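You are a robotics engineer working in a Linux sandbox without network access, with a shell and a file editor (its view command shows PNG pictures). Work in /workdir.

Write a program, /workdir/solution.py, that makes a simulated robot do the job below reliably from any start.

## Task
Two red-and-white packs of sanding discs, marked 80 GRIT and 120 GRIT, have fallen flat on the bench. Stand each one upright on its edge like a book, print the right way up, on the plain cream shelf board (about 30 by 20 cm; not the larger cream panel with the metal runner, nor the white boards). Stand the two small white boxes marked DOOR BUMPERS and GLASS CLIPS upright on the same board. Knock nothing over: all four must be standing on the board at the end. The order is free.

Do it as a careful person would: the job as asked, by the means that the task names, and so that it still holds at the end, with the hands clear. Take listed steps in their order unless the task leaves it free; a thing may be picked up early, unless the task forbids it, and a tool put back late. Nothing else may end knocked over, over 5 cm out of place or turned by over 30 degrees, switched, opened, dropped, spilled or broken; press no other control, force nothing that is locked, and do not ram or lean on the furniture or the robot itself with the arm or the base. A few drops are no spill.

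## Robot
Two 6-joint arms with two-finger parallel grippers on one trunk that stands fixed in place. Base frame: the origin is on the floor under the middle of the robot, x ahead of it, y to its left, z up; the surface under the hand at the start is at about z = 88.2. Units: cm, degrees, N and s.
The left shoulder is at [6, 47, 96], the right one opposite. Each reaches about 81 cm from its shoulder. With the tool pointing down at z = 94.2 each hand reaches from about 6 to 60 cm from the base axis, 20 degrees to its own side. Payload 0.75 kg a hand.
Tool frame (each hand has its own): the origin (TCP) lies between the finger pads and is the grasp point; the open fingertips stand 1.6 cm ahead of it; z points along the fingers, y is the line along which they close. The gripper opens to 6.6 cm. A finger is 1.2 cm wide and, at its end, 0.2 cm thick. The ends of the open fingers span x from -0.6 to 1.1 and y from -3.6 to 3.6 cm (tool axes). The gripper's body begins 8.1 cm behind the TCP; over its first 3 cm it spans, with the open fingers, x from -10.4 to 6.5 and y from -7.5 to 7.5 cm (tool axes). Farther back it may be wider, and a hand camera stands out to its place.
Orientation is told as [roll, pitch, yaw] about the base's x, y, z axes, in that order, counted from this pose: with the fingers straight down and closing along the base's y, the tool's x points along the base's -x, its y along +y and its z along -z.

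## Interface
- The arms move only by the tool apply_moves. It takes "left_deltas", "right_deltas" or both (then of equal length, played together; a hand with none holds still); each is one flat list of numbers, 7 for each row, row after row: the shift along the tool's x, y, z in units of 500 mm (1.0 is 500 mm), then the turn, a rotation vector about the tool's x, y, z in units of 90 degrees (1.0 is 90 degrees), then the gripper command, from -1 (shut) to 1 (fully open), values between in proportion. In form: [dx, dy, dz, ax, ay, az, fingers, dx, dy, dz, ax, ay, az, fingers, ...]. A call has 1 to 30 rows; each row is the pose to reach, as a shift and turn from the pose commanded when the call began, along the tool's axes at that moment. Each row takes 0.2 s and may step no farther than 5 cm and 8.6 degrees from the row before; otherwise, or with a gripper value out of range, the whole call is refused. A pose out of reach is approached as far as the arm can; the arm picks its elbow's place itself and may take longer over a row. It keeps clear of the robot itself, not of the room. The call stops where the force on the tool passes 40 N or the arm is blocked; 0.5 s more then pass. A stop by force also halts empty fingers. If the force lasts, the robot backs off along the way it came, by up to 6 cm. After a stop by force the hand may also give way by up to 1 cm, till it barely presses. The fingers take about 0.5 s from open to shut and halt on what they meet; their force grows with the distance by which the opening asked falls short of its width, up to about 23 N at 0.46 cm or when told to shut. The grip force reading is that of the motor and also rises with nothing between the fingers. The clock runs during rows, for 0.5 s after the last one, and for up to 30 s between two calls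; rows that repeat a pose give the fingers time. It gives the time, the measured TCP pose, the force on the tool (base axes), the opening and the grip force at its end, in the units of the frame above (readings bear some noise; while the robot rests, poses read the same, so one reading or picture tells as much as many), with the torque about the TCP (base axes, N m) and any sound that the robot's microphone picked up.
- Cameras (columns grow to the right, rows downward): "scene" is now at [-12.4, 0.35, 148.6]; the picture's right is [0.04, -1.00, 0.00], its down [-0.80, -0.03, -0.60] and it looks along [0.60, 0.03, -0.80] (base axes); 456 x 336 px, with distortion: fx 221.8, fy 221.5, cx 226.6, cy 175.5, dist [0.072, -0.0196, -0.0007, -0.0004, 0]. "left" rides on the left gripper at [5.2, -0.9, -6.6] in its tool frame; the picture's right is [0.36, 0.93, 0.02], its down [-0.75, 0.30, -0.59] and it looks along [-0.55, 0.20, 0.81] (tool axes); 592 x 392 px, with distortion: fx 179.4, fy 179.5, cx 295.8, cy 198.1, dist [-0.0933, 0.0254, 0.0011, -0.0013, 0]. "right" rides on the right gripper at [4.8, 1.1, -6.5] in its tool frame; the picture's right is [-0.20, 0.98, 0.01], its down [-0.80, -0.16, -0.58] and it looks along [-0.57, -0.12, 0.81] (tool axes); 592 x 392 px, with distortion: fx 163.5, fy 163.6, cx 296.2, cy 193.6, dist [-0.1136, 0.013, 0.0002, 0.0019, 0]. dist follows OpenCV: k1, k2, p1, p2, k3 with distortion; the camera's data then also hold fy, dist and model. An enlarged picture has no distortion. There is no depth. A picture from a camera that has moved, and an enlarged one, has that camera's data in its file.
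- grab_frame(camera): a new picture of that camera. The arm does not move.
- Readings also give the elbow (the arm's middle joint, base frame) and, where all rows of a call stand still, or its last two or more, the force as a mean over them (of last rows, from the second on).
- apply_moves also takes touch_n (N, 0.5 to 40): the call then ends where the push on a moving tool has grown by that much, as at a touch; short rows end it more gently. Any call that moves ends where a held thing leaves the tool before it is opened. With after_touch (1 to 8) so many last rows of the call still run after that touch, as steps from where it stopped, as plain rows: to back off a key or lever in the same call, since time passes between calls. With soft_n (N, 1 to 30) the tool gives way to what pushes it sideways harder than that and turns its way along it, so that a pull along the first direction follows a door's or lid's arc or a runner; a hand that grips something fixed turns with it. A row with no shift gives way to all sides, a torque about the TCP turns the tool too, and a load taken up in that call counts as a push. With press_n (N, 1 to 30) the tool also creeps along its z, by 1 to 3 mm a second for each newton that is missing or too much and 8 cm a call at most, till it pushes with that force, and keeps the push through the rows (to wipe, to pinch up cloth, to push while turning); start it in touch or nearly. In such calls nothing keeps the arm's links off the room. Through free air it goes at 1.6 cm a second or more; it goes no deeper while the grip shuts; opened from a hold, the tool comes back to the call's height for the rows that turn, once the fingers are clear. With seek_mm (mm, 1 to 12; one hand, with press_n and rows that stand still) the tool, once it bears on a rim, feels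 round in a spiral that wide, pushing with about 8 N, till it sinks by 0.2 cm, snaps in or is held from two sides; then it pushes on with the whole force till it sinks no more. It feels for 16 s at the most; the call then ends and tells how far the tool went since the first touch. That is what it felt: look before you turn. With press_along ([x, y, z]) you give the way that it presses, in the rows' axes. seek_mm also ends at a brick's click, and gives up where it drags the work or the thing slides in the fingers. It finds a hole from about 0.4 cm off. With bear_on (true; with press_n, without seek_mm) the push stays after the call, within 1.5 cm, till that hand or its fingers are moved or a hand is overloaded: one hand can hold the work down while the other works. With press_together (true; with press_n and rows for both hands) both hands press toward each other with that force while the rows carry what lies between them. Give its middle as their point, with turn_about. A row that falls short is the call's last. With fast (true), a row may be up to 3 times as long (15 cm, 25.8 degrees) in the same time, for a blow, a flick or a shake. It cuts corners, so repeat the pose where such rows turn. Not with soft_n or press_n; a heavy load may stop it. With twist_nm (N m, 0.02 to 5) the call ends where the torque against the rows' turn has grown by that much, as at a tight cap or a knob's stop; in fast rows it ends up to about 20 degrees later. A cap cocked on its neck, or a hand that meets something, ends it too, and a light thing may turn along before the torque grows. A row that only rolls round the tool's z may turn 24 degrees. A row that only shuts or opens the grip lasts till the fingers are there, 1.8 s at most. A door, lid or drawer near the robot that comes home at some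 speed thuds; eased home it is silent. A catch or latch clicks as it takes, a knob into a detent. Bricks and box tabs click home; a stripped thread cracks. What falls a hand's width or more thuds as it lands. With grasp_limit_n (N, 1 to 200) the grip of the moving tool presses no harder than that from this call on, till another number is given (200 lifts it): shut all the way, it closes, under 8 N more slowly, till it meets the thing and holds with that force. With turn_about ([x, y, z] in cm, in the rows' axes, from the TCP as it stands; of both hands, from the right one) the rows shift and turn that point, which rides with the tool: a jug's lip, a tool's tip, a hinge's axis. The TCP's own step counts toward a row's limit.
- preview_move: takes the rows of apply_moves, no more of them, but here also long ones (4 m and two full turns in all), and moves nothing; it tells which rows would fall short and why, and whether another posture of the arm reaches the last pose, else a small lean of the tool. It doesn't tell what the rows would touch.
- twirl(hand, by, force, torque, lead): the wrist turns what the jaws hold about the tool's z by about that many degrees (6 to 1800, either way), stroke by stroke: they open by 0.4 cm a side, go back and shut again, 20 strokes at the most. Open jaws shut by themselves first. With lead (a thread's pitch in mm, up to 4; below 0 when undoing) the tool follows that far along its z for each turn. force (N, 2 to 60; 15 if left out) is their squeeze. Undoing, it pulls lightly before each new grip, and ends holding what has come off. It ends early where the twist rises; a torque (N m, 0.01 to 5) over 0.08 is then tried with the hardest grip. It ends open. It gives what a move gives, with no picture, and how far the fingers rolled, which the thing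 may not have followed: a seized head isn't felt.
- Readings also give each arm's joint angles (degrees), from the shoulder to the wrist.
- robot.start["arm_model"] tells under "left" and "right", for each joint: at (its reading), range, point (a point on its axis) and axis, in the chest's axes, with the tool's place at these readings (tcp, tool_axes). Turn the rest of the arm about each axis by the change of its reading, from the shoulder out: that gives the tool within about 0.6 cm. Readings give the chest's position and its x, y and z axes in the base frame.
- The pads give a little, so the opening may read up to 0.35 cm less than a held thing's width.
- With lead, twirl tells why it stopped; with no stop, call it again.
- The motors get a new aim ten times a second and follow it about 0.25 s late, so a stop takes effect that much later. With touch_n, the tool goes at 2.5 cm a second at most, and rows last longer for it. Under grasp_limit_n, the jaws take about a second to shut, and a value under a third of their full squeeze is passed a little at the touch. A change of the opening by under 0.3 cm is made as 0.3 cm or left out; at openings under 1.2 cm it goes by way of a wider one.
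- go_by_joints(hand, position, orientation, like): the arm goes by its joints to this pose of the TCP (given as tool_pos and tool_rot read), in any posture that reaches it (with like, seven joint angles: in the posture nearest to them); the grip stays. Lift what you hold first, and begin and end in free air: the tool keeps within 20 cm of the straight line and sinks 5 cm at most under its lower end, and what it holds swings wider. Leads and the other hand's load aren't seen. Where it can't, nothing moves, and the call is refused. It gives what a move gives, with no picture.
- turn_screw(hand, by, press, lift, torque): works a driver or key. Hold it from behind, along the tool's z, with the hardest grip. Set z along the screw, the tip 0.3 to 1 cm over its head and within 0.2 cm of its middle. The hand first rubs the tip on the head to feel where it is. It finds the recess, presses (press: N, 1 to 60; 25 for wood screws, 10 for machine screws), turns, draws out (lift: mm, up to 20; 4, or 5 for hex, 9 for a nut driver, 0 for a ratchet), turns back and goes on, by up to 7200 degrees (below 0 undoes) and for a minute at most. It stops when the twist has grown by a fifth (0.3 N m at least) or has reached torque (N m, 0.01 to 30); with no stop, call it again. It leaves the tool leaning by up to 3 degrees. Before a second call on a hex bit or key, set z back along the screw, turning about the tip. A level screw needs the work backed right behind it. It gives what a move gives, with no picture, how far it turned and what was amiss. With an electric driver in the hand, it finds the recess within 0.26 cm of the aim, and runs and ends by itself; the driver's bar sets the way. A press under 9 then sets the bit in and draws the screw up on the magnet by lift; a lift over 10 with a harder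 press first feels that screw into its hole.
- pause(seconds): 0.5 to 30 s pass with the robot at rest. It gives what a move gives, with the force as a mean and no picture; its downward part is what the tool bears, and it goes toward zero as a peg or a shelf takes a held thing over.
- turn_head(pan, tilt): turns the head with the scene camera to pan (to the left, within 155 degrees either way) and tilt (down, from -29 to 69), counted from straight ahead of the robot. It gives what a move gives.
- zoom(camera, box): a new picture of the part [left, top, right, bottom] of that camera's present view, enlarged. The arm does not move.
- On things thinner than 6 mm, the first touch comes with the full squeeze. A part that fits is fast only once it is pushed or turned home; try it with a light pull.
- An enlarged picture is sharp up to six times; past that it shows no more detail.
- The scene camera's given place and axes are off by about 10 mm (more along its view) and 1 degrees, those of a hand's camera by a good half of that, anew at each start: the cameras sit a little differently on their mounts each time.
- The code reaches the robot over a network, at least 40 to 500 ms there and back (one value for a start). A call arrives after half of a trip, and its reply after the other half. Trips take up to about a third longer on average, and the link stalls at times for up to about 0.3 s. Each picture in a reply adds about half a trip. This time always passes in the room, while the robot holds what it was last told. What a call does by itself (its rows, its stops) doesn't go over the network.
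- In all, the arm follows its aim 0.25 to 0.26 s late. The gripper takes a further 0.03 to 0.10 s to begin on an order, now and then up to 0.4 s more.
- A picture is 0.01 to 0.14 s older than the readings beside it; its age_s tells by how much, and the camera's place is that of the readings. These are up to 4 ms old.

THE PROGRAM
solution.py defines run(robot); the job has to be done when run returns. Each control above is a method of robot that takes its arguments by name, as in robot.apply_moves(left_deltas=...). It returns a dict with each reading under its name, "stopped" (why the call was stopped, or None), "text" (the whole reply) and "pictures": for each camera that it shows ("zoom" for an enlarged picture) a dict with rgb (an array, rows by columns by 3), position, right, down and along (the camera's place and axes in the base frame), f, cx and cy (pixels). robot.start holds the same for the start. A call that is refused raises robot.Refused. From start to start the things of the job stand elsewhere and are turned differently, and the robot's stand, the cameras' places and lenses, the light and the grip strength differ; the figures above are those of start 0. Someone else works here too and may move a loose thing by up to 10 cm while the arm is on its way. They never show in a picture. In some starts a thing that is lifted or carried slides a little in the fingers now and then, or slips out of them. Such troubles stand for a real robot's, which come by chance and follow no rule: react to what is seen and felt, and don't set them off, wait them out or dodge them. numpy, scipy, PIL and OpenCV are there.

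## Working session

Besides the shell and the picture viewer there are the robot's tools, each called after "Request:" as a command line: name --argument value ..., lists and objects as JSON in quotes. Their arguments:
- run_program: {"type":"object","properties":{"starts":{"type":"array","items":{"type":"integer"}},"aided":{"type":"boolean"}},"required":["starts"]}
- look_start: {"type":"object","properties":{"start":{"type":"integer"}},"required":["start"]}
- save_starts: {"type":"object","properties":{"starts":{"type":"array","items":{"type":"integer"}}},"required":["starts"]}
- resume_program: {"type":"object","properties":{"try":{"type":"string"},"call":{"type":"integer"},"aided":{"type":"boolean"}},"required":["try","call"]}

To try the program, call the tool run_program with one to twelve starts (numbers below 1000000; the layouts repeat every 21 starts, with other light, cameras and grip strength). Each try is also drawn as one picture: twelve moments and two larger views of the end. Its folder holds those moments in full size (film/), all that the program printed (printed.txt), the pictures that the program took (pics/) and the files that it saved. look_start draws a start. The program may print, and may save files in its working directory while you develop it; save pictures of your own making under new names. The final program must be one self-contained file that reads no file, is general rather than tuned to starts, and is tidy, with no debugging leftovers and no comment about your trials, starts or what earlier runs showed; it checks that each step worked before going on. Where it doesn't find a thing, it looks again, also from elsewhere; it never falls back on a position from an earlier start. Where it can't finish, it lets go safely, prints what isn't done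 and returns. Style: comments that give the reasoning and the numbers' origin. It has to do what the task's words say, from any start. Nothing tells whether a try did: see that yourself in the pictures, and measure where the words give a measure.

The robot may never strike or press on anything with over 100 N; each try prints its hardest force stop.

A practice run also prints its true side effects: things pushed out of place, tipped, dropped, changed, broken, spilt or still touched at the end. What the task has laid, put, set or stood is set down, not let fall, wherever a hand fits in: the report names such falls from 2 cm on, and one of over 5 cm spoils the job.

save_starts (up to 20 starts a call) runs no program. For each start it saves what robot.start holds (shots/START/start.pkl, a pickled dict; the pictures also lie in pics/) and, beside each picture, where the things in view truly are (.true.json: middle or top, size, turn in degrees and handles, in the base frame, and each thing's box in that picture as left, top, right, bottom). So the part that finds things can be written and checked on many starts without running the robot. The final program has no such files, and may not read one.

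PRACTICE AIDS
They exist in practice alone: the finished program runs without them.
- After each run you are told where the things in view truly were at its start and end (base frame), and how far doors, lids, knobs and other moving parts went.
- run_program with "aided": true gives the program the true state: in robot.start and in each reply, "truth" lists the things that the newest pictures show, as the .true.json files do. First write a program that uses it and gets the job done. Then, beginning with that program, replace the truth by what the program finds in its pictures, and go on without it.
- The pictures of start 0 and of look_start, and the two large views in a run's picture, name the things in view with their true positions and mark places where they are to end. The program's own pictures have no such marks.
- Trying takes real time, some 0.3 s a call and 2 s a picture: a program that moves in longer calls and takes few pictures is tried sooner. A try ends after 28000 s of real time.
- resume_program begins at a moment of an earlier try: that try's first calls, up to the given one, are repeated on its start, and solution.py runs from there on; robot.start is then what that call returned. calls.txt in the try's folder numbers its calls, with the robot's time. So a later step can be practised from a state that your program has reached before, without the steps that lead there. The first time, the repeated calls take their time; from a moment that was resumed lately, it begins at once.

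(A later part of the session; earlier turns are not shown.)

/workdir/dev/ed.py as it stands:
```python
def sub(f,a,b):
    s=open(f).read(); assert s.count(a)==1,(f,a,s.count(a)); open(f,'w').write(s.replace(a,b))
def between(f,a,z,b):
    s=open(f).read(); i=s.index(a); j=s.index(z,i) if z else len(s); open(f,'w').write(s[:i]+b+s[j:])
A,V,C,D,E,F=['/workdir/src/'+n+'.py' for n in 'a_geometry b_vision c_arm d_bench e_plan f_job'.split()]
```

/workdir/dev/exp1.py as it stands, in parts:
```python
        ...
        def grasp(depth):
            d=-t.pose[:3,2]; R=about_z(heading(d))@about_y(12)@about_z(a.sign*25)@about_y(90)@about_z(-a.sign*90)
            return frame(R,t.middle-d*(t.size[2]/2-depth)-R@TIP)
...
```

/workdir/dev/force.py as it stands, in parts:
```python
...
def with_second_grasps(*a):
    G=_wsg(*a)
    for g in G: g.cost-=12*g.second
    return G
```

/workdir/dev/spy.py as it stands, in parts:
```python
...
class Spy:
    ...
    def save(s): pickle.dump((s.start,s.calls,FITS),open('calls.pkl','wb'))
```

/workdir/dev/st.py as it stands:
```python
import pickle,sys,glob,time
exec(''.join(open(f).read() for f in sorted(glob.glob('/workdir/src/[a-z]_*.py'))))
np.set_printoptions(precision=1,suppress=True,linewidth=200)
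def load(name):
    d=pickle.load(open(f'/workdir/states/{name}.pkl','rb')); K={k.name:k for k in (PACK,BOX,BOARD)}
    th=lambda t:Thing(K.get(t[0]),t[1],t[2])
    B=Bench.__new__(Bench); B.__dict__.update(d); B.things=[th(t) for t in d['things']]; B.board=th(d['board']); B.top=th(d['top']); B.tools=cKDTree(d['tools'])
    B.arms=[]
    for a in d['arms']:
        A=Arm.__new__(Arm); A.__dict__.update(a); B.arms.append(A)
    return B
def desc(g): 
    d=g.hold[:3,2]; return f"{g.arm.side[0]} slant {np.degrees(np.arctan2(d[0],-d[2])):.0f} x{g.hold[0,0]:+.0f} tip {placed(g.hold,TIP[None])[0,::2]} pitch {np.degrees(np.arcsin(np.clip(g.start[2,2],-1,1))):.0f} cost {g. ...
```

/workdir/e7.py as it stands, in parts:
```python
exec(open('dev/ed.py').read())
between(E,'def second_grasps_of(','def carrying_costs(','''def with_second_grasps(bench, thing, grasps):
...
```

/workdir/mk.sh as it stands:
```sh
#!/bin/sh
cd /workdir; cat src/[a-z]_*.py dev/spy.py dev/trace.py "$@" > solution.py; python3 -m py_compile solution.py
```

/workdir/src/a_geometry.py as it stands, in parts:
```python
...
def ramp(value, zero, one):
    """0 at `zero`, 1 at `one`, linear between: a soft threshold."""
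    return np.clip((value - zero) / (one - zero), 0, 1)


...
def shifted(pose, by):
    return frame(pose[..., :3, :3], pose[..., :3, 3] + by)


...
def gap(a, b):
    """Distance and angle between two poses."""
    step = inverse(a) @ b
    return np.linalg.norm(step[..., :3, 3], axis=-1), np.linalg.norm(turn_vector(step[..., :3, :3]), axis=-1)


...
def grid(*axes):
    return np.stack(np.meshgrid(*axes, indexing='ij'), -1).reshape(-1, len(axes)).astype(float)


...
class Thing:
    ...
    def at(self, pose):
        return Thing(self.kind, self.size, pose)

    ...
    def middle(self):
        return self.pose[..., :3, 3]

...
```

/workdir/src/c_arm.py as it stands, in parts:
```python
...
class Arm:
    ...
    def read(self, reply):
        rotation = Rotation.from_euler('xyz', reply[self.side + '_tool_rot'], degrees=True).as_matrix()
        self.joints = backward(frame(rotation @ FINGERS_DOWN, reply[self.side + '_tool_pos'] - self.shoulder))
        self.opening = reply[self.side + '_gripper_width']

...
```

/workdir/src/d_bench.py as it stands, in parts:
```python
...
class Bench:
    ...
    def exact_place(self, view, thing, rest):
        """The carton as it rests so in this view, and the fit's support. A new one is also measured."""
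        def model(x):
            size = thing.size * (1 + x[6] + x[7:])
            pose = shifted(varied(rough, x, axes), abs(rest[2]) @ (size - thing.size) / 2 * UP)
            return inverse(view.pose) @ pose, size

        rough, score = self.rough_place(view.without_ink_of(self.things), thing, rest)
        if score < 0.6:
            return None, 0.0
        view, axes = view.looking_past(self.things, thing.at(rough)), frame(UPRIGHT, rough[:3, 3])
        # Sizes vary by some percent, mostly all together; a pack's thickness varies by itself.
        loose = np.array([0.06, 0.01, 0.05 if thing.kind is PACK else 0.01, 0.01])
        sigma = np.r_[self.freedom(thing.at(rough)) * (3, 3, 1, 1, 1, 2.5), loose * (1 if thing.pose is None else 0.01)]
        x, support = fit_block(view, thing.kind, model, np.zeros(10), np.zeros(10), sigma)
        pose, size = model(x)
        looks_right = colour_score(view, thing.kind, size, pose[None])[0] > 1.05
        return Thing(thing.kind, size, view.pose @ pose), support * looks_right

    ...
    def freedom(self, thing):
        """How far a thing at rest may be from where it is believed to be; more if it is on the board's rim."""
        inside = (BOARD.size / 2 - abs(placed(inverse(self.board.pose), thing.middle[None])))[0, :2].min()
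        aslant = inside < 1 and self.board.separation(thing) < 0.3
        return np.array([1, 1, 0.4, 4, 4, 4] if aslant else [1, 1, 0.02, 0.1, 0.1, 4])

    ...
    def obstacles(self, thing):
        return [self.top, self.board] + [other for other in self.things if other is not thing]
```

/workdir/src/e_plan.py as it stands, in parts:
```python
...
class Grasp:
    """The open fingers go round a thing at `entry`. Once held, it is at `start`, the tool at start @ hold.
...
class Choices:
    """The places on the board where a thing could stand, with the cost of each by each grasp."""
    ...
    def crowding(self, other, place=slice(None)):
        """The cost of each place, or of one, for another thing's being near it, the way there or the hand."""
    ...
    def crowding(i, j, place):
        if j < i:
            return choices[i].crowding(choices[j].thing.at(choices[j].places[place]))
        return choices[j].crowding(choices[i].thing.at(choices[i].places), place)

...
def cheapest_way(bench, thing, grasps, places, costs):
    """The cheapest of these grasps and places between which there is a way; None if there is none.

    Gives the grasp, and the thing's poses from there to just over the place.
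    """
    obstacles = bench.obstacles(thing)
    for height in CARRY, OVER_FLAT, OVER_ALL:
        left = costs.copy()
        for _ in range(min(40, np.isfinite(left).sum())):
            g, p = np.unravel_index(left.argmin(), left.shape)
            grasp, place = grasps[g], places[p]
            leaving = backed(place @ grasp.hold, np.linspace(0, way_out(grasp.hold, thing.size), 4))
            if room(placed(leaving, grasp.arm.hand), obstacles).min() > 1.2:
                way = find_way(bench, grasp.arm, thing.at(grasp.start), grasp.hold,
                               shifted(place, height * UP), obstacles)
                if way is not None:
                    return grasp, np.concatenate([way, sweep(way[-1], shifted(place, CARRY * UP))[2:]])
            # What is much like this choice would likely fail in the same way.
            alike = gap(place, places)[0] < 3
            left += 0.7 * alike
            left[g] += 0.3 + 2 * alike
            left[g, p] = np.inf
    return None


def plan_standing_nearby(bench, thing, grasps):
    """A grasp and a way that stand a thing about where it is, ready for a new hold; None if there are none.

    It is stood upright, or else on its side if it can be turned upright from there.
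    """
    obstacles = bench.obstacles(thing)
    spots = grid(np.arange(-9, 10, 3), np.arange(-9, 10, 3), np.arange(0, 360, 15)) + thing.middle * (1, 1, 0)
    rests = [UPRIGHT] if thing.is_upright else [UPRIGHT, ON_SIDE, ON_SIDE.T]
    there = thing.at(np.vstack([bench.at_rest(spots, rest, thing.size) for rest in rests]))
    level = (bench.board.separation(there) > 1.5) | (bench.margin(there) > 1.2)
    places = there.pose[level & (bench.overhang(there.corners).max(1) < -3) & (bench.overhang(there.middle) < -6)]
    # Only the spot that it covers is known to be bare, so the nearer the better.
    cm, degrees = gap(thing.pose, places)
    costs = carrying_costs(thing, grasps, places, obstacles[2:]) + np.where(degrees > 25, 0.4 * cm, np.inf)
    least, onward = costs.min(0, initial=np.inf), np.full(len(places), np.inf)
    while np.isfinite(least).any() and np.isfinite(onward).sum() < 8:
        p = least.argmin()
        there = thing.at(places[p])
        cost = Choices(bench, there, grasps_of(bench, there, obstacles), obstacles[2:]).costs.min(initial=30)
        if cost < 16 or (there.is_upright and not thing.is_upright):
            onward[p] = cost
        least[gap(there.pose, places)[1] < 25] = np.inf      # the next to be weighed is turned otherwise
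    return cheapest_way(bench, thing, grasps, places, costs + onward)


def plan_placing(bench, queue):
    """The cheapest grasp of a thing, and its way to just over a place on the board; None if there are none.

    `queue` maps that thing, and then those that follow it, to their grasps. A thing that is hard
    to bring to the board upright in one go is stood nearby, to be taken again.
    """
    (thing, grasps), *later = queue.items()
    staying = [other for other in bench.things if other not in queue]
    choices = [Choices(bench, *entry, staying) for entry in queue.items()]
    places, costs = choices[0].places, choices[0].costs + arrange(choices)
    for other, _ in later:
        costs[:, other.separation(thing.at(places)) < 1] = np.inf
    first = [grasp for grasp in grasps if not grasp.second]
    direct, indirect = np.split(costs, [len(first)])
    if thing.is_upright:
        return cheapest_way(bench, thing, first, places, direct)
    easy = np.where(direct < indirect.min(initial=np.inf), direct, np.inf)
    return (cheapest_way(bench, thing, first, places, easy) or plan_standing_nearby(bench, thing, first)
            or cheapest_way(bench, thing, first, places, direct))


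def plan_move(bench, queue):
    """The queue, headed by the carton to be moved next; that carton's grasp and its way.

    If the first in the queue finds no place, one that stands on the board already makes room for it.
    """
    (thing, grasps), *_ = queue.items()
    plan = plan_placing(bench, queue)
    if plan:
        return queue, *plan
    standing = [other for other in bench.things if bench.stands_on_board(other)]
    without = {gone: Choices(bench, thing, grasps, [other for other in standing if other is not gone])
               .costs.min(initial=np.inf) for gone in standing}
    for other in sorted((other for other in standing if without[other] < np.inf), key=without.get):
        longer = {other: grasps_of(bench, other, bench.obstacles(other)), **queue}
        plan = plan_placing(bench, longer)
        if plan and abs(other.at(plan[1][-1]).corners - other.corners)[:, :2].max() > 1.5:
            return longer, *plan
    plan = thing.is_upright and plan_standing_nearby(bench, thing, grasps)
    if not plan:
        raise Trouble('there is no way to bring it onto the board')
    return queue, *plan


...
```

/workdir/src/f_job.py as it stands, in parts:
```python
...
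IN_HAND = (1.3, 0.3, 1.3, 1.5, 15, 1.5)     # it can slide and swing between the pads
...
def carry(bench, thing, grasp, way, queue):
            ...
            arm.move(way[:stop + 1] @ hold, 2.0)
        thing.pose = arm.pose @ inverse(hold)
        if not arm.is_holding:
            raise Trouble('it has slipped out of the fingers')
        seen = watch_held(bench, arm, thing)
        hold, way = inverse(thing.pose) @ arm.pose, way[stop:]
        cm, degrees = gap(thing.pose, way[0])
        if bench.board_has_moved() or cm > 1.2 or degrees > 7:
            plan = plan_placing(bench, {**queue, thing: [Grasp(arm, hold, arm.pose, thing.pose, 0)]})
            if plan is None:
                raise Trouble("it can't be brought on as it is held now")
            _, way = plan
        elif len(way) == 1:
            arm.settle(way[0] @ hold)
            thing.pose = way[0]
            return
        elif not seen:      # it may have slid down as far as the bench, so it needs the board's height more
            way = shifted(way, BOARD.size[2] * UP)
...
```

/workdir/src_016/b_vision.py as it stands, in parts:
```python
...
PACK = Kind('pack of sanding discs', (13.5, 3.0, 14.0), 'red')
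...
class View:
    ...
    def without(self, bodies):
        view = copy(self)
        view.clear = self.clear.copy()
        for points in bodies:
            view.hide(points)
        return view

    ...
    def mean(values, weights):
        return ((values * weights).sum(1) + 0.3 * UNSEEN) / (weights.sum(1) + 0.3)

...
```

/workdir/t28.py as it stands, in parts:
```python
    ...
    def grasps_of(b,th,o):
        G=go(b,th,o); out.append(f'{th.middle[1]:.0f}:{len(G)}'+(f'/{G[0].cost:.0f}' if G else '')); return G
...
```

View /workdir/runs/017_start78/film.png

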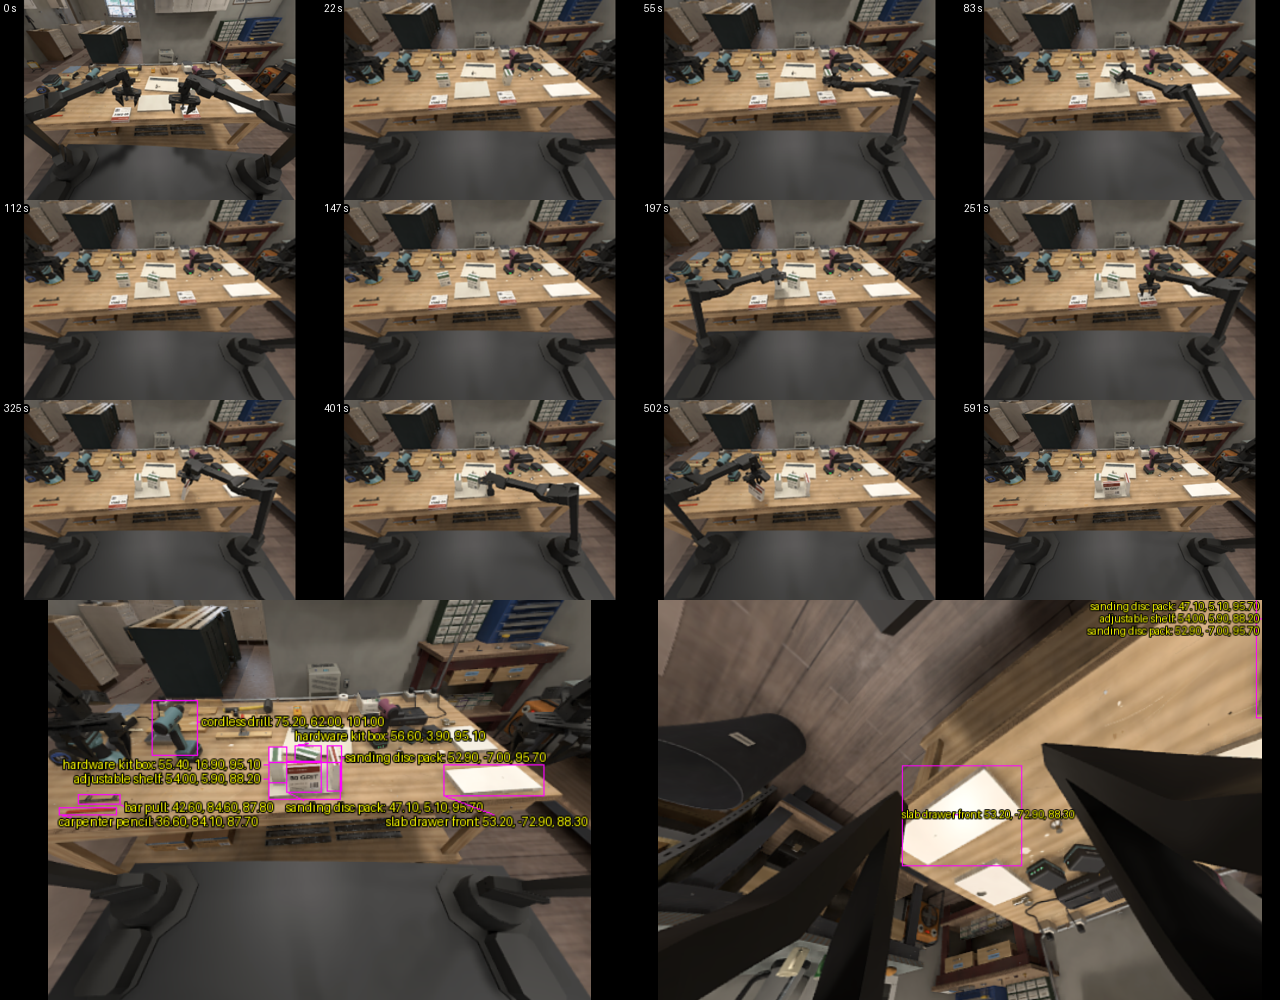

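```bash
cd /workdir && cat > t29.py <<'EOF'
exec(open('dev/st.py').read())
out=[]
for d in sorted(glob.glob('runs/01[4-7]_*')):
    F=pickle.load(open(d+'/calls.pkl','rb'))[2]
    for i,(k,hand,kind,size,pose,s,ax,r) in enumerate(F):
        if hand and tuple(s)==IN_HAND:
            nxt=F[i+1]; out.append((kind[0]=='p',np.degrees(np.arcsin(ax[2,0])),r[1],nxt[7][1] if nxt[2]==kind else -1,int(d[5:8]),int(d[14:]),k))
o=np.array(out,float); np.save('v/held.npy',o)
for p in (0,1):
    for lo in range(-90,90,15):
        m=(o[:,0]==p)&(o[:,1]>=lo)&(o[:,1]<lo+15)
        if m.any(): print(p,lo,m.sum(),'hand',(o[m,2]>.7).mean().round(2),np.median(o[m,2]).round(2),'scene',(o[m,3]>.65).mean().round(2),'none',((o[m,2]<=.7)&(o[m,3]<=.65)).sum())
np.set_printoptions(precision=2); print(o[(o[:,2]<=.7)&(o[:,3]<=.65)])
EOF
python3 t29.py; cat src/b_vision.py
```

```text
0 -90 4 hand 1.0 0.91 scene 0.5 none 0
0 -75 24 hand 0.92 0.94 scene 0.67 none 0
0 -60 21 hand 0.71 0.86 scene 0.76 none 0
0 -45 26 hand 0.85 0.89 scene 0.96 none 0
0 -30 16 hand 1.0 0.87 scene 1.0 none 0
0 -15 6 hand 1.0 0.82 scene 1.0 none 0
0 0 10 hand 0.9 0.75 scene 1.0 none 0
0 15 10 hand 0.7 0.76 scene 0.9 none 1
0 30 5 hand 0.6 0.72 scene 0.8 none 1
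0 45 6 hand 0.67 0.73 scene 0.33 none 1
1 -90 16 hand 0.94 0.87 scene 0.69 none 1
1 -60 3 hand 0.33 0.0 scene 0.33 none 2
1 -45 14 hand 0.79 0.82 scene 0.86 none 1
1 -30 34 hand 0.97 0.84 scene 0.94 none 0
1 -15 19 hand 1.0 0.86 scene 0.95 none 0
1 0 31 hand 0.97 0.82 scene 1.0 none 0
1 15 26 hand 1.0 0.83 scene 0.96 none 0
1 30 4 hand 1.0 0.86 scene 1.0 none 0
1 45 2 hand 1.0 0.77 scene 0.5 none 0
1 60 1 hand 1.0 0.86 scene 1.0 none 0
[[  0.    27.46   0.7    0.    14.    48.    68.  ]
 [  1.   -30.01   0.69   0.    15.    49.   186.  ]
 [  0.    34.35   0.59   0.    15.    61.    33.  ]
 [  0.    55.37   0.66   0.47  16.    78.    88.  ]
 [  1.   -76.96   0.67   0.62  16.    78.   326.  ]
 [  1.   -55.47   0.     0.    17.    50.   196.  ]
 [  1.   -55.12   0.     0.    17.    50.   201.  ]]
# ----------------------------------------------------------------------------------------------
# Seeing. Packs, boxes and the board are all blocks. A random search over the colours of a
# block's faces finds it roughly, then a fit to its edges finds it to about a pixel.
# ----------------------------------------------------------------------------------------------

class Kind:
    """The look of a block, in coordinates from -1 to 1 along its width, thickness and height.

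    A carton has a band of ink at the top of its front and back and a stripe of it along its
    top, so the ink also tells which way up the print is.
    """

    def __init__(self, name, size, ink=None):
        self.name, self.size, self.ink = name, np.array(size), ink
        faces = [side * axis for axis in np.eye(3) for side in (1, -1)]

        # Spots on the faces, placed clear of the ink's borders.
        steps = (-0.85, -0.45, 0, 0.45, 0.85), (-0.72, 0, 0.72), (-0.8, -0.3, 0.3, 0.65, 0.87)
        spots = [(p, n) for n in faces for p in grid(*[(k,) if k else s for k, s in zip(n, steps)])]
        self.spot, self.spot_face = map(np.array, zip(*spots))
        self.spot_ink = self.inked(self.spot, self.spot_face)

        # Marks along the edges, each with the face on either side and the way into that side.
        lines = [(a + b, np.cross(a, b), (a, b), (-b, -a))
                 for i, a in enumerate(faces) for b in faces[:i] if a @ b == 0]
        rim = [(mid + t * way, sides) for mid, way, sides, _ in lines for t in (-0.75, 0, 0.75)]
        self.rim, self.rim_faces = map(np.array, zip(*rim))
        if ink:
            lines += [(UP + s * STRIPE * Y, X, (UP, UP), (Y, -Y)) for s in (1, -1)]
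            lines += [(s * Y + BAND * UP, X, (s * Y, s * Y), (UP, -UP)) for s in (1, -1)]
        marks = [(mid + t * way, way, sides, inward) for mid, way, sides, inward in lines
                 for t in np.linspace(-0.9, 0.9, int(6 + abs(way @ self.size)))]
        self.mark, self.mark_way, self.mark_faces, self.mark_inward = map(np.array, zip(*marks))
        self.mark_ink = self.inked(self.mark[:, None] + 0.01 * self.mark_inward, self.mark_faces)

    def inked(self, point, face):
        stripe = (face[..., 2] > 0) & (abs(point[..., 1]) < STRIPE)
        band = (face[..., 1] != 0) & (point[..., 2] > BAND)
        return (stripe | band) & (self.ink is not None)


# Measured in enlarged pictures: the stripe is 38 % of a carton's thickness and the band is the
# top 24 % of its height. The sizes are only first guesses; each thing is measured when found.
STRIPE, BAND = 0.38, 0.52
PACK = Kind('pack of sanding discs', (13.5, 3.0, 14.0), 'red')
BOX = Kind('small box', (9.0, 5.0, 11.0), 'green')
BOARD = Kind('shelf board', (30.0, 20.0, 1.8))

# The bench's wood reflects this share of what the cream board does, in red, green and blue.
# There is wood in every picture, so it serves to take out each camera's colour cast.
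WOOD = np.array([0.755, 0.67, 0.545])

UNSEEN = 0.4    # the score of a colour that can't be seen: between right (1) and wrong (0 or less)
RANDOM = np.random.default_rng(0)


def camera_pose(picture):
    axes = np.column_stack([picture['right'], picture['down'], picture['along']])
    return frame(Rotation.from_matrix(axes).as_matrix(), picture['position'])


def sample(image, pixels, outside=0):
    flat = np.clip(pixels, -1e4, 1e4).astype(np.float32).reshape(len(pixels), -1, 2)
    values = cv2.remap(image, flat, None, cv2.INTER_LINEAR, borderValue=(outside,) * 4)
    return values.reshape(pixels.shape[:-1] + image.shape[2:])


class View:
    """A picture, its camera, and its colours as they would be with the board for white."""

    def __init__(self, picture, pose, white=None):
        self.pose = pose
        self.focal = np.array([picture['f'], picture.get('fy', picture['f'])])
        self.centre = np.array([picture['cx'], picture['cy']])
        self.dist = np.array(picture.get('dist', np.zeros(5)), float)
        rgb = cv2.GaussianBlur(np.asarray(picture['rgb'], np.float32), (0, 0), 0.7)
        self.clear = np.ones(rgb.shape[:2], np.float32)     # 0 where the robot is in the way
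        self.white = self.white_by_wood(rgb) if white is None else white
        self.rgb = (rgb / self.white).astype(np.float32)

        # Log ratios don't change with shade. Typical (redness, yellowness, light):
        # card (0, -0.05, 0.1), wood (0.11, 0.2, -0.4), red ink (0.64, 0.2, -1.1),
        # green ink (-0.23, 0.1, -0.6). The limits lie between these.
        red, green, blue = cv2.split(np.log(self.rgb + 0.03))
        redness, yellowness, self.light = red - green, green - blue, green
        self.tint = redness - 0.55 * yellowness     # 0 for wood, and for card lit by the wood
        self.ink = {
            'red': ramp(self.tint, 0.1, 0.3) * ramp(self.light, -2.8, -2.3),
            'green': (ramp(self.tint, -0.06, -0.16) * ramp(redness, 0.08, 0)
                      * ramp(yellowness, -0.12, -0.02) * ramp(self.light, -2.2, -1.7)),
            None: np.zeros_like(red)}
        self.pale = (ramp(redness + yellowness, 0.29, 0.12) * ramp(abs(self.tint), 0.16, 0.08)
                     * ramp(self.light, -1.6, -1.1))
        self.bright = self.pale * ramp(self.light, -0.7, -0.3)      # card or board facing up

    def white_by_wood(self, rgb):
        # Most of what lies within the arms' reach at about the bench's height is bare wood.
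        pixels = self.pixels(grid(np.arange(30, 70, 2), np.arange(-50, 51, 2), (88,)))
        return np.median(sample(rgb, pixels)[sample(self.clear, pixels) > 0.99], axis=0) / WOOD

    def project(self, points):
        """Pixels of points in the camera's frame; far outside the picture if they can't show."""
        depth = np.maximum(points[..., 2], 0.01)
        x, y = points[..., 0] / depth, points[..., 1] / depth
        r2 = np.minimum(x * x + y * y, 4.0)     # the lens model is of no use farther out
        k1, k2, p1, p2, k3 = self.dist
        gain = np.where(r2 < 4.0, 1 + r2 * (k1 + r2 * (k2 + r2 * k3)), 10)
        bent = (x * gain + 2 * p1 * x * y + p2 * (r2 + 2 * x * x),
                y * gain + 2 * p2 * x * y + p1 * (r2 + 2 * y * y))
        return np.stack(bent, -1) * self.focal + self.centre

    def pixels(self, points):
        return self.project(placed(inverse(self.pose), points))

    def hide(self, points):
        """Marks what a convex body covers."""
        pixels = np.clip(self.pixels(points), -3000, 3000).astype(np.int32)
        cv2.fillConvexPoly(self.clear, cv2.convexHull(pixels), 0)

    def without(self, bodies):
        view = copy(self)
        view.clear = self.clear.copy()
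        for points in bodies:
            view.hide(points)
        return view

    def without_ink_of(self, cartons):
        """The view without these cartons' inked tops, so that they aren't taken for another's."""
        top = 1.08 * np.maximum(CORNERS, (-1, -1, BAND - 0.15))
        return self.without(placed(carton.pose, top * carton.size / 2) for carton in cartons)

    def looking_past(self, others, thing):
        """The view without those of the others that stand between the thing and the camera."""
        spots = placed(thing.pose, thing.kind.mark[::3] * thing.size / 2)
        rays = spots + unit(self.pose[:3, 3] - spots) * np.arange(1, 30)[:, None, None]
        return self.without(other.corners for other in others if other is not thing
                            and (thing.kind is BOARD or other.distance(rays).min() < 0))

    def on_level(self, pixels, height):
        """Where the pixels' rays meet that height."""
        lens = np.array([[self.focal[0], 0, self.centre[0]], [0, self.focal[1], self.centre[1]], UP])
        flat = cv2.undistortPoints(np.array(pixels, float).reshape(-1, 1, 2), lens, self.dist)[:, 0]
        rays = np.column_stack([flat, np.ones(len(flat))]) @ self.pose[:3, :3].T
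        return self.pose[:3, 3] + rays * ((height - self.pose[2, 3]) / np.minimum(rays[:, 2], -0.01))[:, None]


def colour_score(view, kind, sizes, poses):
    """How well the colours agree with the block at each pose (camera frame); 2 at best."""
    half = np.reshape(sizes, (-1, 1, 3)) / 2
    eye = -np.einsum('nij,ni->nj', poses[:, :3, :3], poses[:, :3, 3])

    def facing(points, faces):
        return (eye @ faces.T - (points * faces).sum(-1)) / np.linalg.norm(eye, axis=1)[:, None]

    def mean(values, weights):
        return ((values * weights).sum(1) + 0.3 * UNSEEN) / (weights.sum(1) + 0.3)

    def colours(points):
        return np.moveaxis(sample(maps, view.project(placed(poses, points))), -1, 0)

    maps = np.dstack([view.ink[kind.ink], view.pale, view.bright, view.clear]) * view.clear[..., None]
    spots, rim = kind.spot * half, kind.rim * half
    shown = np.clip(facing(spots, kind.spot_face), 0, 0.6)
    outline = facing(rim, kind.rim_faces[:, 0]) * facing(rim, kind.rim_faces[:, 1]) < 0
    ink, pale, bright, clear = colours(spots)
    card = np.where(view.pose[2, :3] @ poses[:, :3, :3] @ kind.spot_face.T > 0.7, bright, pale)
    out_ink, out_pale, _, _ = colours(rim + 0.7 * kind.rim_faces.sum(1))    # beside the outline
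    unseen = UNSEEN * (1 - clear)
    return (mean(ink - 0.5 * card + unseen, shown * kind.spot_ink)
            + mean(card - ink + unseen, shown * ~kind.spot_ink)
            - mean(out_ink + (0.4 if kind.ink else 1) * out_pale, outline))


def search(score, guesses, spread):
    """The best parameters found by breeding from the best guesses, and their score.

    spread holds the first step for each parameter, or rows of steps in several together.
    """
    spread = np.diag(spread) if np.ndim(spread) == 1 else spread
    for shrink in (1, 0.75, 0.55, 0.4, 0.3, 0.2, 0.12):
        best = guesses[np.argsort(-score(guesses))[:40]]
        young = np.repeat(best, 10, axis=0)
        guesses = np.vstack([best, young + shrink * RANDOM.normal(size=young.shape) @ spread])
    scores = score(guesses)
    return guesses[scores.argmax()], scores.max()


def colour_steps(view, pixels, outward, offsets, suits):
    """For each mark and each offset along its normal, how much like its edge that looks (0 to 1).

    suits(inner, outer) rates the colours at pixels on both sides of a step.
    """
    step = outward[:, None]
    line = pixels[:, None] + step * offsets[:, None]
    inner, outer = sample(view.rgb, line - 0.7 * step), sample(view.rgb, line + 0.7 * step)
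    slope = np.linalg.norm(inner - outer, axis=-1)
    peak = slope >= cv2.dilate(slope, np.ones((1, 7), np.uint8))
    peak[:, [0, -1]] = False
    contrast = slope / (0.1 + np.linalg.norm(inner + outer, axis=-1) / 2)
    clear = sample(view.clear, line - 3 * step) * sample(view.clear, line + 3 * step) > 0.99
    return peak * clear * ramp(contrast, 0.015, 0.08) * suits(line - 2 * step, line + 2 * step)


def fit_marks(view, marks, x, mean, sigma, reaches):
    """Moves the parameters x, believed to be mean +- sigma, till a model's edges lie on the picture's.

    marks(x) gives a function from parameters to the pixels of the marks that show at x, their
    outward normals and their rating of colours. Edges are sought within each of the reaches
    (pixels) in turn. Returns x and the share of the marks that lie on an edge.
    """
    x, sigma = np.array(x, float), np.array(sigma, float)
    for reach in reaches:
        locate, outward, suits = marks(x)
        pixels = locate(x)
        seen = sample(view.clear, pixels) > 0.99 if len(pixels) else np.zeros(0)
        if seen.sum() < 20:
            return x, 0.0
        rows, offsets = np.arange(len(pixels)), np.arange(-reach, reach + 0.01, 0.25)
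        steps = colour_steps(view, pixels, outward, offsets, suits) * seen[:, None]
        slopes = np.column_stack([((locate(x + d) - pixels) * outward).sum(1) * 1000
                                  for d in np.diag(sigma / 1000)]) * seen[:, None]
        pull = (mean - x) / sigma

        # First the move that suits all marks together, so that print or a neighbouring edge
        # can't capture a part of them; then least squares on the steps nearest to that.
        width = 0.6 + reach / 8
        nearness = np.minimum(steps @ np.exp(-((offsets[:, None] - offsets) / width) ** 2), 1)
        nearness[:, [0, -1]] = 0

        def score(moves):
            index = np.clip(np.rint((moves @ slopes.T + reach) * 4), 0, len(offsets) - 1)
            return nearness[rows, index.astype(int)].sum(1) - ((moves - pull) ** 2).sum(1)

        stiffness = slopes.T @ slopes / seen.sum() / (reach / 8) ** 2 + np.eye(len(x))
        spread = np.linalg.cholesky(np.linalg.inv(stiffness)).T
        guesses = RANDOM.normal(size=(1500, len(x))) @ spread * np.linspace(0, 2, 1500)[:, None]
        move, _ = search(score, guesses, 0.7 * spread)
        for _ in range(4):
            trust = steps * np.exp(-((offsets - (slopes @ move)[:, None]) / (1.5 * width)) ** 2)
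            offset, trust = offsets[trust.argmax(1)], trust.max(1)
            move = np.linalg.solve(slopes.T @ (slopes * trust[:, None]) + np.eye(len(x)),
                                   slopes.T @ (offset * trust) + pull)
        x += move * sigma
    found = (abs(offset - slopes @ move) < 1.3) & (trust > 0.1)
    # Between card and more card, or the board, an edge may be too faint to show.
    faint = np.minimum(*(sample(view.pale, pixels + side * outward) for side in (3, -3))) > 0.3
    return x, found.sum() / np.where(faint & ~found, 0.4, 1)[seen].sum()


def fit_block(view, kind, model, x, mean, sigma, reaches=(20, 12, 6, 3)):
    """Edge fit of a block; model(x) gives its pose in the camera's frame and its size."""
    sign = -1 if kind.ink == 'green' else 1

    def marks(now):
        pose, size = model(now)
        to_eye = unit(inverse(pose)[:3, 3] - kind.mark * size / 2)
        shown = (kind.mark_faces * to_eye[:, None]).sum(-1) > 0.1      # not just grazed
        keep = np.flatnonzero(shown.any(1) & ~(shown & kind.mark_ink).all(1))
        side = (shown * (1 + kind.mark_ink)).argmax(1)[keep]            # the inner side: ink first
        inked, crease = kind.mark_ink[keep, side][:, None], shown[keep].all(1)[:, None]

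        def locate(trial, by=0):
            pose, size = model(trial)
            return view.project(placed(pose, kind.mark[keep] * size / 2 + by))

        def suits(inner, outer):
            ink = ramp(sign * (sample(view.tint, inner) - sample(view.tint, outer)), 0.02, 0.1)
            no_ink = (1 - sample(view.ink[kind.ink], inner)) * (1 - sample(view.ink[kind.ink], outer))
            pale_in, pale_out = sample(view.pale, inner), sample(view.pale, outer)
            beyond = np.where(crease, pale_out, 1 - pale_out)       # more card, or likely wood
            return np.where(inked, ink, no_ink * (0.4 + 0.6 * pale_in) * (0.5 + 0.5 * beyond))

        pixels = locate(now)
        normal = unit(locate(now, 0.02 * kind.mark_way[keep]) - pixels)[:, ::-1] * (1, -1)
        inward = locate(now, 0.02 * kind.mark_inward[keep, side]) - pixels
        return locate, -normal * np.sign((normal * inward).sum(1))[:, None], suits

    return fit_marks(view, marks, x, mean, sigma, reaches)


def best_of(attempts, enough=0.9):
    """The best of these attempts, each (result, support); no more are made once one is good enough."""
    best = None, -1.0
    for attempt in attempts:
        best = max(best, attempt, key=lambda found: found[1])
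        if best[1] >= enough:
            break
    return best


# The outline of a fingertip as the hand's camera sees it: outer edge, end and inner edge, in tool
# axes with y counted from the pad. Fitted once to pictures of the gripper.
FINGER_OUTLINE = np.array([[[1.60, 1.17, -1.4], [0.85, 0.27, 1.6]],
                           [[0.85, 0.04, 1.6], [-0.11, 0.04, 1.6]],
                           [[-0.11, 0.04, 1.6], [-1.12, 0.30, -1.4]]])
MIRROR = np.array([1, -1, 1])


def fit_mount(view, mount, opening):
    """The hand camera's true pose in the tool's frame, from where it sees the open fingertips."""
    ends = FINGER_OUTLINE + opening / 2 * Y
    way = np.tile(ends[:, 1] - ends[:, 0], (10, 1))
    points = np.linspace(ends[:, 0], ends[:, 1], 12)[1:-1].reshape(-1, 3)
    points, way = np.vstack([points, points * MIRROR]), np.vstack([way, -way * MIRROR])

    def moved(x):
        return frame(mount[:3, :3] @ turn(x[3:]), mount[:3, 3] + x[:3])

    def locate(x, by=0):
        return view.project(placed(inverse(moved(x)), points + by))

    def dark_inside(inner, outer):
        dark = sample(view.light, inner)
        return ramp(dark, -0.9, -1.3) * ramp(sample(view.light, outer) - dark, 0.2, 0.7)

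    def marks(x):
        return locate, unit(locate(x, 0.01 * way) - locate(x))[:, ::-1] * (-1, 1), dark_inside

    sigma = np.array([0.5, 0.5, 0.6, 0.4, 0.4, 0.4])    # as much as a hand's camera may be off
    x, support = best_of(fit_marks(view, marks, guess, np.zeros(6), sigma, (24, 12, 6, 3))
                         for guess in RANDOM.normal(size=(12, 6)) * sigma)
    return moved(x), support


def hide_fingers(view, mount, opening):
    """Marks what the fingers cover in a hand's picture."""
    ends = FINGER_OUTLINE + opening / 2 * Y
    for side in (np.ones(3), MIRROR):
        (outer, a), _, (b, inner) = view.project(placed(inverse(mount), ends * side))
        wedge = np.array([a + 8 * (outer - a), a, b, b + 8 * (inner - b)])
        cv2.fillPoly(view.clear, [np.rint(wedge).astype(np.int32)], 0)


def fit_near(view, thing, sigma, axes):
    """A thing's pose as this view has it, and the fit's support.

    It is sought round where it should be, within about sigma: three shifts along the axes and
    three turns about them.
    """
    kind, size, sigma = thing.kind, thing.size, np.array(sigma, float)

    def seen(x):
        return inverse(view.pose) @ varied(thing.pose, x, axes)

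    def score(xs):
        return colour_score(view, kind, size, seen(xs)) - 0.02 * ((xs / sigma) ** 2).sum(1)

    def attempt(afresh):
        x = search(score, RANDOM.normal(size=(1500, 6)) * sigma, 0.35 * sigma)[0] if afresh else np.zeros(6)
        x, support = fit_block(view, kind, lambda x: (seen(x), size), x, np.zeros(6), sigma)
        looks_right = colour_score(view, kind, size, seen(x)[None])[0] > (0.7 if kind.ink else 0.6)
        return view.pose @ seen(x), support * looks_right

    return best_of((attempt(k > 0) for k in range(5)), 0.85)
```

```bash
cd /workdir && cat > t30.py <<'EOF'
exec(open('dev/st.py').read())
for d in sorted(glob.glob('runs/01[3-7]_*')):
    F=pickle.load(open(d+'/calls.pkl','rb'))[2]
    for i,(k,hand,kind,size,pose,s,ax,r) in enumerate(F):
        if hand and tuple(s)==IN_HAND and 0<r[1]<=.7:
            n=F[i+1][7]; print(d[5:],k,kind[0],round(r[1],2),round(n[1],2),'hand-prior',np.array(gap(r[0],pose)),'scene-prior',np.array(gap(n[0],pose)),'hand-scene',np.array(gap(r[0],n[0])))
EOF
python3 t30.py
```

```text
013_start50 89 s 0.69 0.88 hand-prior [0.1 2.3] scene-prior [0.9 1.9] hand-scene [0.9 3.5]
013_start51 89 s 0.65 0.96 hand-prior [0.3 4.7] scene-prior [0.2 1. ] hand-scene [0.3 4.5]
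013_start57 69 s 0.64 0.94 hand-prior [0.3 0.3] scene-prior [0.3 0.2] hand-scene [0.5 0.1]
014_start42 73 s 0.6 0.88 hand-prior [0.2 1.1] scene-prior [1.7 1. ] hand-scene [1.8 2.1]
014_start42 334 p 0.66 0.91 hand-prior [0.7 3.4] scene-prior [1.5 7.9] hand-scene [1.  6.1]
014_start48 68 s 0.7 0.0 hand-prior [0.3 1. ] scene-prior [0. 0.] hand-scene [0.3 1. ]
015_start49 186 p 0.69 0.0 hand-prior [0.4 0.8] scene-prior [0. 0.] hand-scene [0.4 0.8]
015_start60 67 s 0.59 0.95 hand-prior [ 0.8 19.5] scene-prior [4.5 6.6] hand-scene [ 3.8 20.7]
015_start60 72 s 0.68 0.97 hand-prior [2.5 1.6] scene-prior [0.6 0.3] hand-scene [2.7 1.6]
015_start61 28 s 0.66 1.0 hand-prior [0.3 2.6] scene-prior [0.2 0.3] hand-scene [0.3 2.7]
015_start61 33 s 0.59 0.0 hand-prior [0.1 2.8] scene-prior [0. 0.] hand-scene [0.1 2.8]
016_start74 83 s 0.68 0.93 hand-prior [0.4 2.4] scene-prior [0.2 0.3] hand-scene [0.2 2.6]
016_start78 28 s 0.62 0.93 hand-prior [0.2 0.4] scene-prior [2.8 1.1] hand-scene [3.  0.9]
016_start78 83 s 0.7 0.98 hand-prior [0.2 1.5] scene-prior [0.4 0.7] hand-scene [0.3 1.2]
016_start78 88 s 0.66 0.47 hand-prior [2.8 3.2] scene-prior [3.3 3.2] hand-scene [0.6 5.7]
016_start78 326 p 0.67 0.62 hand-prior [1.5 0.9] scene-prior [ 1.8 11. ] hand-scene [ 3.2 11.7]
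016_start83 27 s 0.64 0.99 hand-prior [0.3 1.3] scene-prior [0.2 0.2] hand-scene [0.3 1.1]
016_start83 32 s 0.68 0.98 hand-prior [0.3 1. ] scene-prior [0.1 0.5] hand-scene [0.3 1.4]
017_start61 34 s 0.24 0.99 hand-prior [2.  3.8] scene-prior [0.4 2.3] hand-scene [2.1 4.2]
017_start78 273 p 0.54 0.99 hand-prior [ 0.9 10.9] scene-prior [0.4 1.7] hand-scene [ 0.5 11. ]
```

```bash
cd /workdir && ls src; awk 'length>118 {print FILENAME":"FNR": "length}' src/*.py; python3 -m pyflakes --version 2>/dev/null; sed -n '/^def with_second_grasps/,/^def find_way/p' src/e_plan.py
```

```text
a_geometry.py
b_vision.py
c_arm.py
d_bench.py
e_plan.py
f_job.py
src/d_bench.py:200: 120
def with_second_grasps(bench, thing, grasps):
    """A thing's grasps, and those that it would offer once stood up where it is, edge-on to the nearer arm."""
    if thing.is_upright or not grasps:
        return grasps
    middle = thing.middle - max(bench.overhang(thing.middle) + 8, 0) * bench.outward
    way = min((middle - arm.shoulder for arm in bench.arms), key=np.linalg.norm)
    there = thing.at(bench.at_rest(np.array([[*middle[:2], heading(way)]]), UPRIGHT, thing.size)[0])
    return grasps + [Grasp(grasp.arm, grasp.hold, grasp.entry, grasp.start, grasps[0].cost + 5 + grasp.cost, True)
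                     for grasp in grasps_of(bench, there, bench.obstacles(thing))]


def carrying_costs(thing, grasps, places, others):
    """The cost of bringing a thing by each of these grasps to each of these places, among other cartons."""
    free = np.min([other.separation(thing.at(places)) for other in others], axis=0, initial=9) > 1
    costs = np.full((len(grasps), len(places)), np.inf)
    for grasp, row in zip(grasps, costs):
        arm, hold = grasp.arm, grasp.hold
        left = free & (leeway(arm.joints_for(places @ hold)) > 2)
        if not left.any():
            continue
        tool = places[left] @ hold
        # Where the straight way takes a joint past its stop, there is a long way round at best.
        midway = arm.joints_for(shifted(blend(grasp.start, places[left], 0.5), CARRY * UP) @ hold)
        swing = (abs(midway - arm.joints_for(grasp.entry)) + abs(arm.joints_for(tool) - midway)).max(1)
        row[left] = (grasp.cost + swing / 150 + 3 * ramp(swing, 180, 300) + 3 * (leeway(midway) < 2)
                     + strain(arm, tool, shifted(tool, CARRY * UP), backed(tool, way_out(hold, thing.size))))
        for other in others:
            hand = room(placed(tool, arm.hand[::3]), [other])
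            row[left] += np.where(hand > 1.2, 3 * ramp(hand, 3, 1.2) ** 2, np.inf)
    return costs


class Choices:
    """The places on the board where a thing could stand, with the cost of each by each grasp."""

    def __init__(self, bench, thing, grasps, staying):
        spots = grid(np.arange(-12, 12.1, 1.2), np.arange(-7.2, 7.3, 1.2), np.arange(0, 360, 15))
        places = bench.board.pose @ resting(spots, UPRIGHT, thing.size, BOARD.size[2] / 2)
        margin = bench.margin(thing.at(places))
        places, spots, margin = places[margin > 1.2], spots[margin > 1.2], margin[margin > 1.2]
        carrying = carrying_costs(thing, grasps, places, staying)
        # A place that no grasp reaches may yet be reached from elsewhere, so it is dear but not barred.
        every = np.vstack([carrying, np.full(len(places), 30)])
        holds = np.array([grasp.hold for grasp in grasps] + [tool_at(FINGERS_DOWN, 2 * UP)])
        self.thing, self.places, self.tools = thing, places, places @ holds[every.argmin(0)]
        # Well inside the rim, square to it, on the side from which the thing comes, and clear of what stays.
        own = (4 * ramp(margin, 3.2, 1) ** 2 + 0.4 * (spots[:, 2] % 90 > 0)
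               + 0.06 * np.linalg.norm(places[:, :3, 3] - thing.middle, axis=1)
               + sum(self.crowding(other) for other in staying))
        self.costs, self.least = own + carrying, own + every.min(0)

    def crowding(self, other, place=slice(None)):
        """The cost of each place, or of one, for another thing's being near it, the way there or the hand."""
        there = self.thing.at(self.places[place])
        way, aside = (there.middle - self.thing.middle)[..., :2], (other.middle - self.thing.middle)[..., :2]
        share = np.clip((way * aside).sum(-1) / ((way * way).sum(-1) + 1e-6), 0, 1)
        barred = ramp(np.linalg.norm(aside - share[..., None] * way, axis=-1), 8, 3)
        space = other.separation(there)
        hand = np.min([other.separation(block.at(self.tools[place] @ block.pose)) for block in HAND_BLOCKS], axis=0)
        return 12 * ramp(space, 5, 0) ** 2 + 100 * ramp(space, 1.3, -5) + 3 * barred + 12 * ramp(hand, 2.6, 0.2) ** 2


def arrange(choices):
    """What each place for the first thing costs the things that follow it.

    From many beginnings, each thing in turn takes the place that is best for it.
    """
    @lru_cache(None)
    def crowding(i, j, place):
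        if j < i:
            return choices[i].crowding(choices[j].thing.at(choices[j].places[place]))
        return choices[j].crowding(choices[i].thing.at(choices[i].places), place)

    def attempt():
        picks = [RANDOM.choice(np.flatnonzero(costs < costs.min() + 5)) for costs in own]
        for _ in range(3):
            total = 0
            for i in RANDOM.permutation(len(picks)):
                shared = sum((crowding(i, j, pick) for j, pick in enumerate(picks) if j != i), 0 * own[i])
                picks[i] = (own[i] + shared).argmin()
                total += own[i][picks[i]] + shared[picks[i]] / 2
        return total, picks

    own = [choice.least for choice in choices]
    _, picks = min(attempt() for _ in range(40))
    return sum(crowding(0, j, pick) for j, pick in enumerate(picks) if j)


def find_way(bench, arm, thing, hold, goal, obstacles):
```

```bash
cd /workdir && cat > e8.py <<'EOF'
exec(open('dev/ed.py').read())
sub(E,"if cost < 16 or (there.is_upright and not thing.is_upright):","if there.is_upright or cost < 16:")
sub(E,'''    obstacles = bench.obstacles(thing)
    spots = grid(np.arange(-9''','''    obstacles, grasps = bench.obstacles(thing), [grasp for grasp in grasps if not grasp.second]
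    spots = grid(np.arange(-9''')
sub(E,"    # Only the spot that it covers is known to be bare, so the nearer the better.\n","    # Only the spot that it covers is known to be bare, so the nearer the better. Unturned, it gains nothing.\n")
between(E,'    first = [grasp for grasp in grasps if not grasp.second]\n    direct','def plan_move','''    direct, indirect = np.split(costs, [sum(not grasp.second for grasp in grasps)])
    easy = np.where(direct < indirect.min(initial=np.inf), direct, np.inf)
    plan = cheapest_way(bench, thing, grasps, places, easy)
    if plan is None and len(indirect):
        plan = plan_standing_nearby(bench, thing, grasps) or cheapest_way(bench, thing, grasps, places, direct)
    return plan


''')
sub(E,"plan = thing.is_upright and plan_standing_nearby(bench, thing, grasps)\n    if not plan:","plan = plan_standing_nearby(bench, thing, grasps)\n    if plan is None:")
sub(E,'''    without = {gone: Choices(bench, thing, grasps, [other for other in standing if other is not gone])
               .costs.min(initial=np.inf) for gone in standing}
    for other in sorted((other for other in standing if without[other] < np.inf), key=without.get):
''','''
    @lru_cache(None)
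    def cost_without(gone):
        staying = [other for other in standing if other is not gone]
        return Choices(bench, thing, grasps, staying).costs.min(initial=np.inf)

    for other in sorted((other for other in standing if cost_without(other) < np.inf), key=cost_without):
''')
sub(F,'''            plan = plan_placing(bench, {**queue, thing: [Grasp(arm, hold, arm.pose, thing.pose, 0)]})
''','''            as_held = [Grasp(arm, hold, arm.pose, thing.pose, 0)]
            plan = plan_placing(bench, {**queue, thing: as_held}) or plan_standing_nearby(bench, thing, as_held)
''')
sub(E,'''        return 12 * ramp(space, 5, 0) ** 2 + 100 * ramp(space, 1.3, -5) + 3 * barred + 12 * ramp(hand, 2.6, 0.2) ** 2''',
'''        return (12 * ramp(space, 5, 0) ** 2 + 100 * ramp(space, 1.3, -5) + 3 * barred
                + 12 * ramp(hand, 2.6, 0.2) ** 2)''')
sub(E,'''    own = [choice.least for choice in choices]
    _, picks''','''    _, picks''')
sub(E,'''best for it.
    """
    @lru_cache''','''best for it.
    """
    own = [choice.least for choice in choices]

    @lru_cache''')
sub(E,'''    def crowding(i, j, place):
        if j < i:''','''    def crowding(i, j, place):
        """The cost of each place of thing i, with thing j at that place. The later of the two is hindered."""
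        if j < i:''')
sub(D,'''        loose = np.array([0.06, 0.01, 0.05 if thing.kind is PACK else 0.01, 0.01])
        sigma = np.r_[self.freedom(thing.at(rough)) * (3, 3, 1, 1, 1, 2.5), loose * (1 if thing.pose is None else 0.01)]
''','''        loose = np.array([0.06, 0.01, 0.05 if thing.kind is PACK else 0.01, 0.01])
        loose *= 1 if thing.pose is None else 0.01
        sigma = np.r_[self.freedom(thing.at(rough)) * (3, 3, 1, 1, 1, 2.5), loose]
''')
s=open(A).read()
open(A,'w').write('''"""Stands two packs of sanding discs and two small boxes upright on the shelf board.

The scene camera finds the board, the bench's front edge and the four cartons. The boxes stand
already, and are carried over. A pack lies flat and is too wide for the gripper, so it is first
drawn part way over the bench's edge, taken by its front and back, and swung upright on the way.
The hand's camera guides each grasp, both cameras watch what is held, and each carton is lowered
till the board bears it. The job is done when the scene camera shows all four upright on the board.
"""

'''+s)
EOF
python3 e8.py; cat > t31.py <<'EOF'
exec(open('dev/st.py').read())
import scipy; print(scipy.__version__)
B=load('016_start78_125'); t=[t for t in B.things if t.kind is PACK and t.middle[1]<0][0]
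G=grasps_of(B,t,B.obstacles(t))
print(plan_standing_nearby(B,t,[])); print(plan_placing(B,{t:[]}))
try: plan_move(B,{t:[]})
except Trouble as e: print(e)
q,g,w=plan_move(B,{t:with_second_grasps(B,t,G)}); print(desc(g),w[-1][:3,3])
t.pose=shifted(t.pose,(-20,0,0)); print(plan_standing_nearby(B,t,G))
EOF
python3 t31.py
```

```text
1.16.1
None
None
there is no way to bring it onto the board
l slant 42 x-1 tip [-4.8  4.2] pitch 12 cost 7.7 [47.8  6.  97.6]
None
```

```bash
cd /workdir && ./mk.sh && rm -rf src_018 && cp -r src src_018 && tail -3 solution.py
```

```text
    _S[0]=robot=Spy(robot); t=_t.time()
    try: work(robot)
    finally: robot.save(); log('real',_t.time()-t,'cpu',_t.process_time())
```

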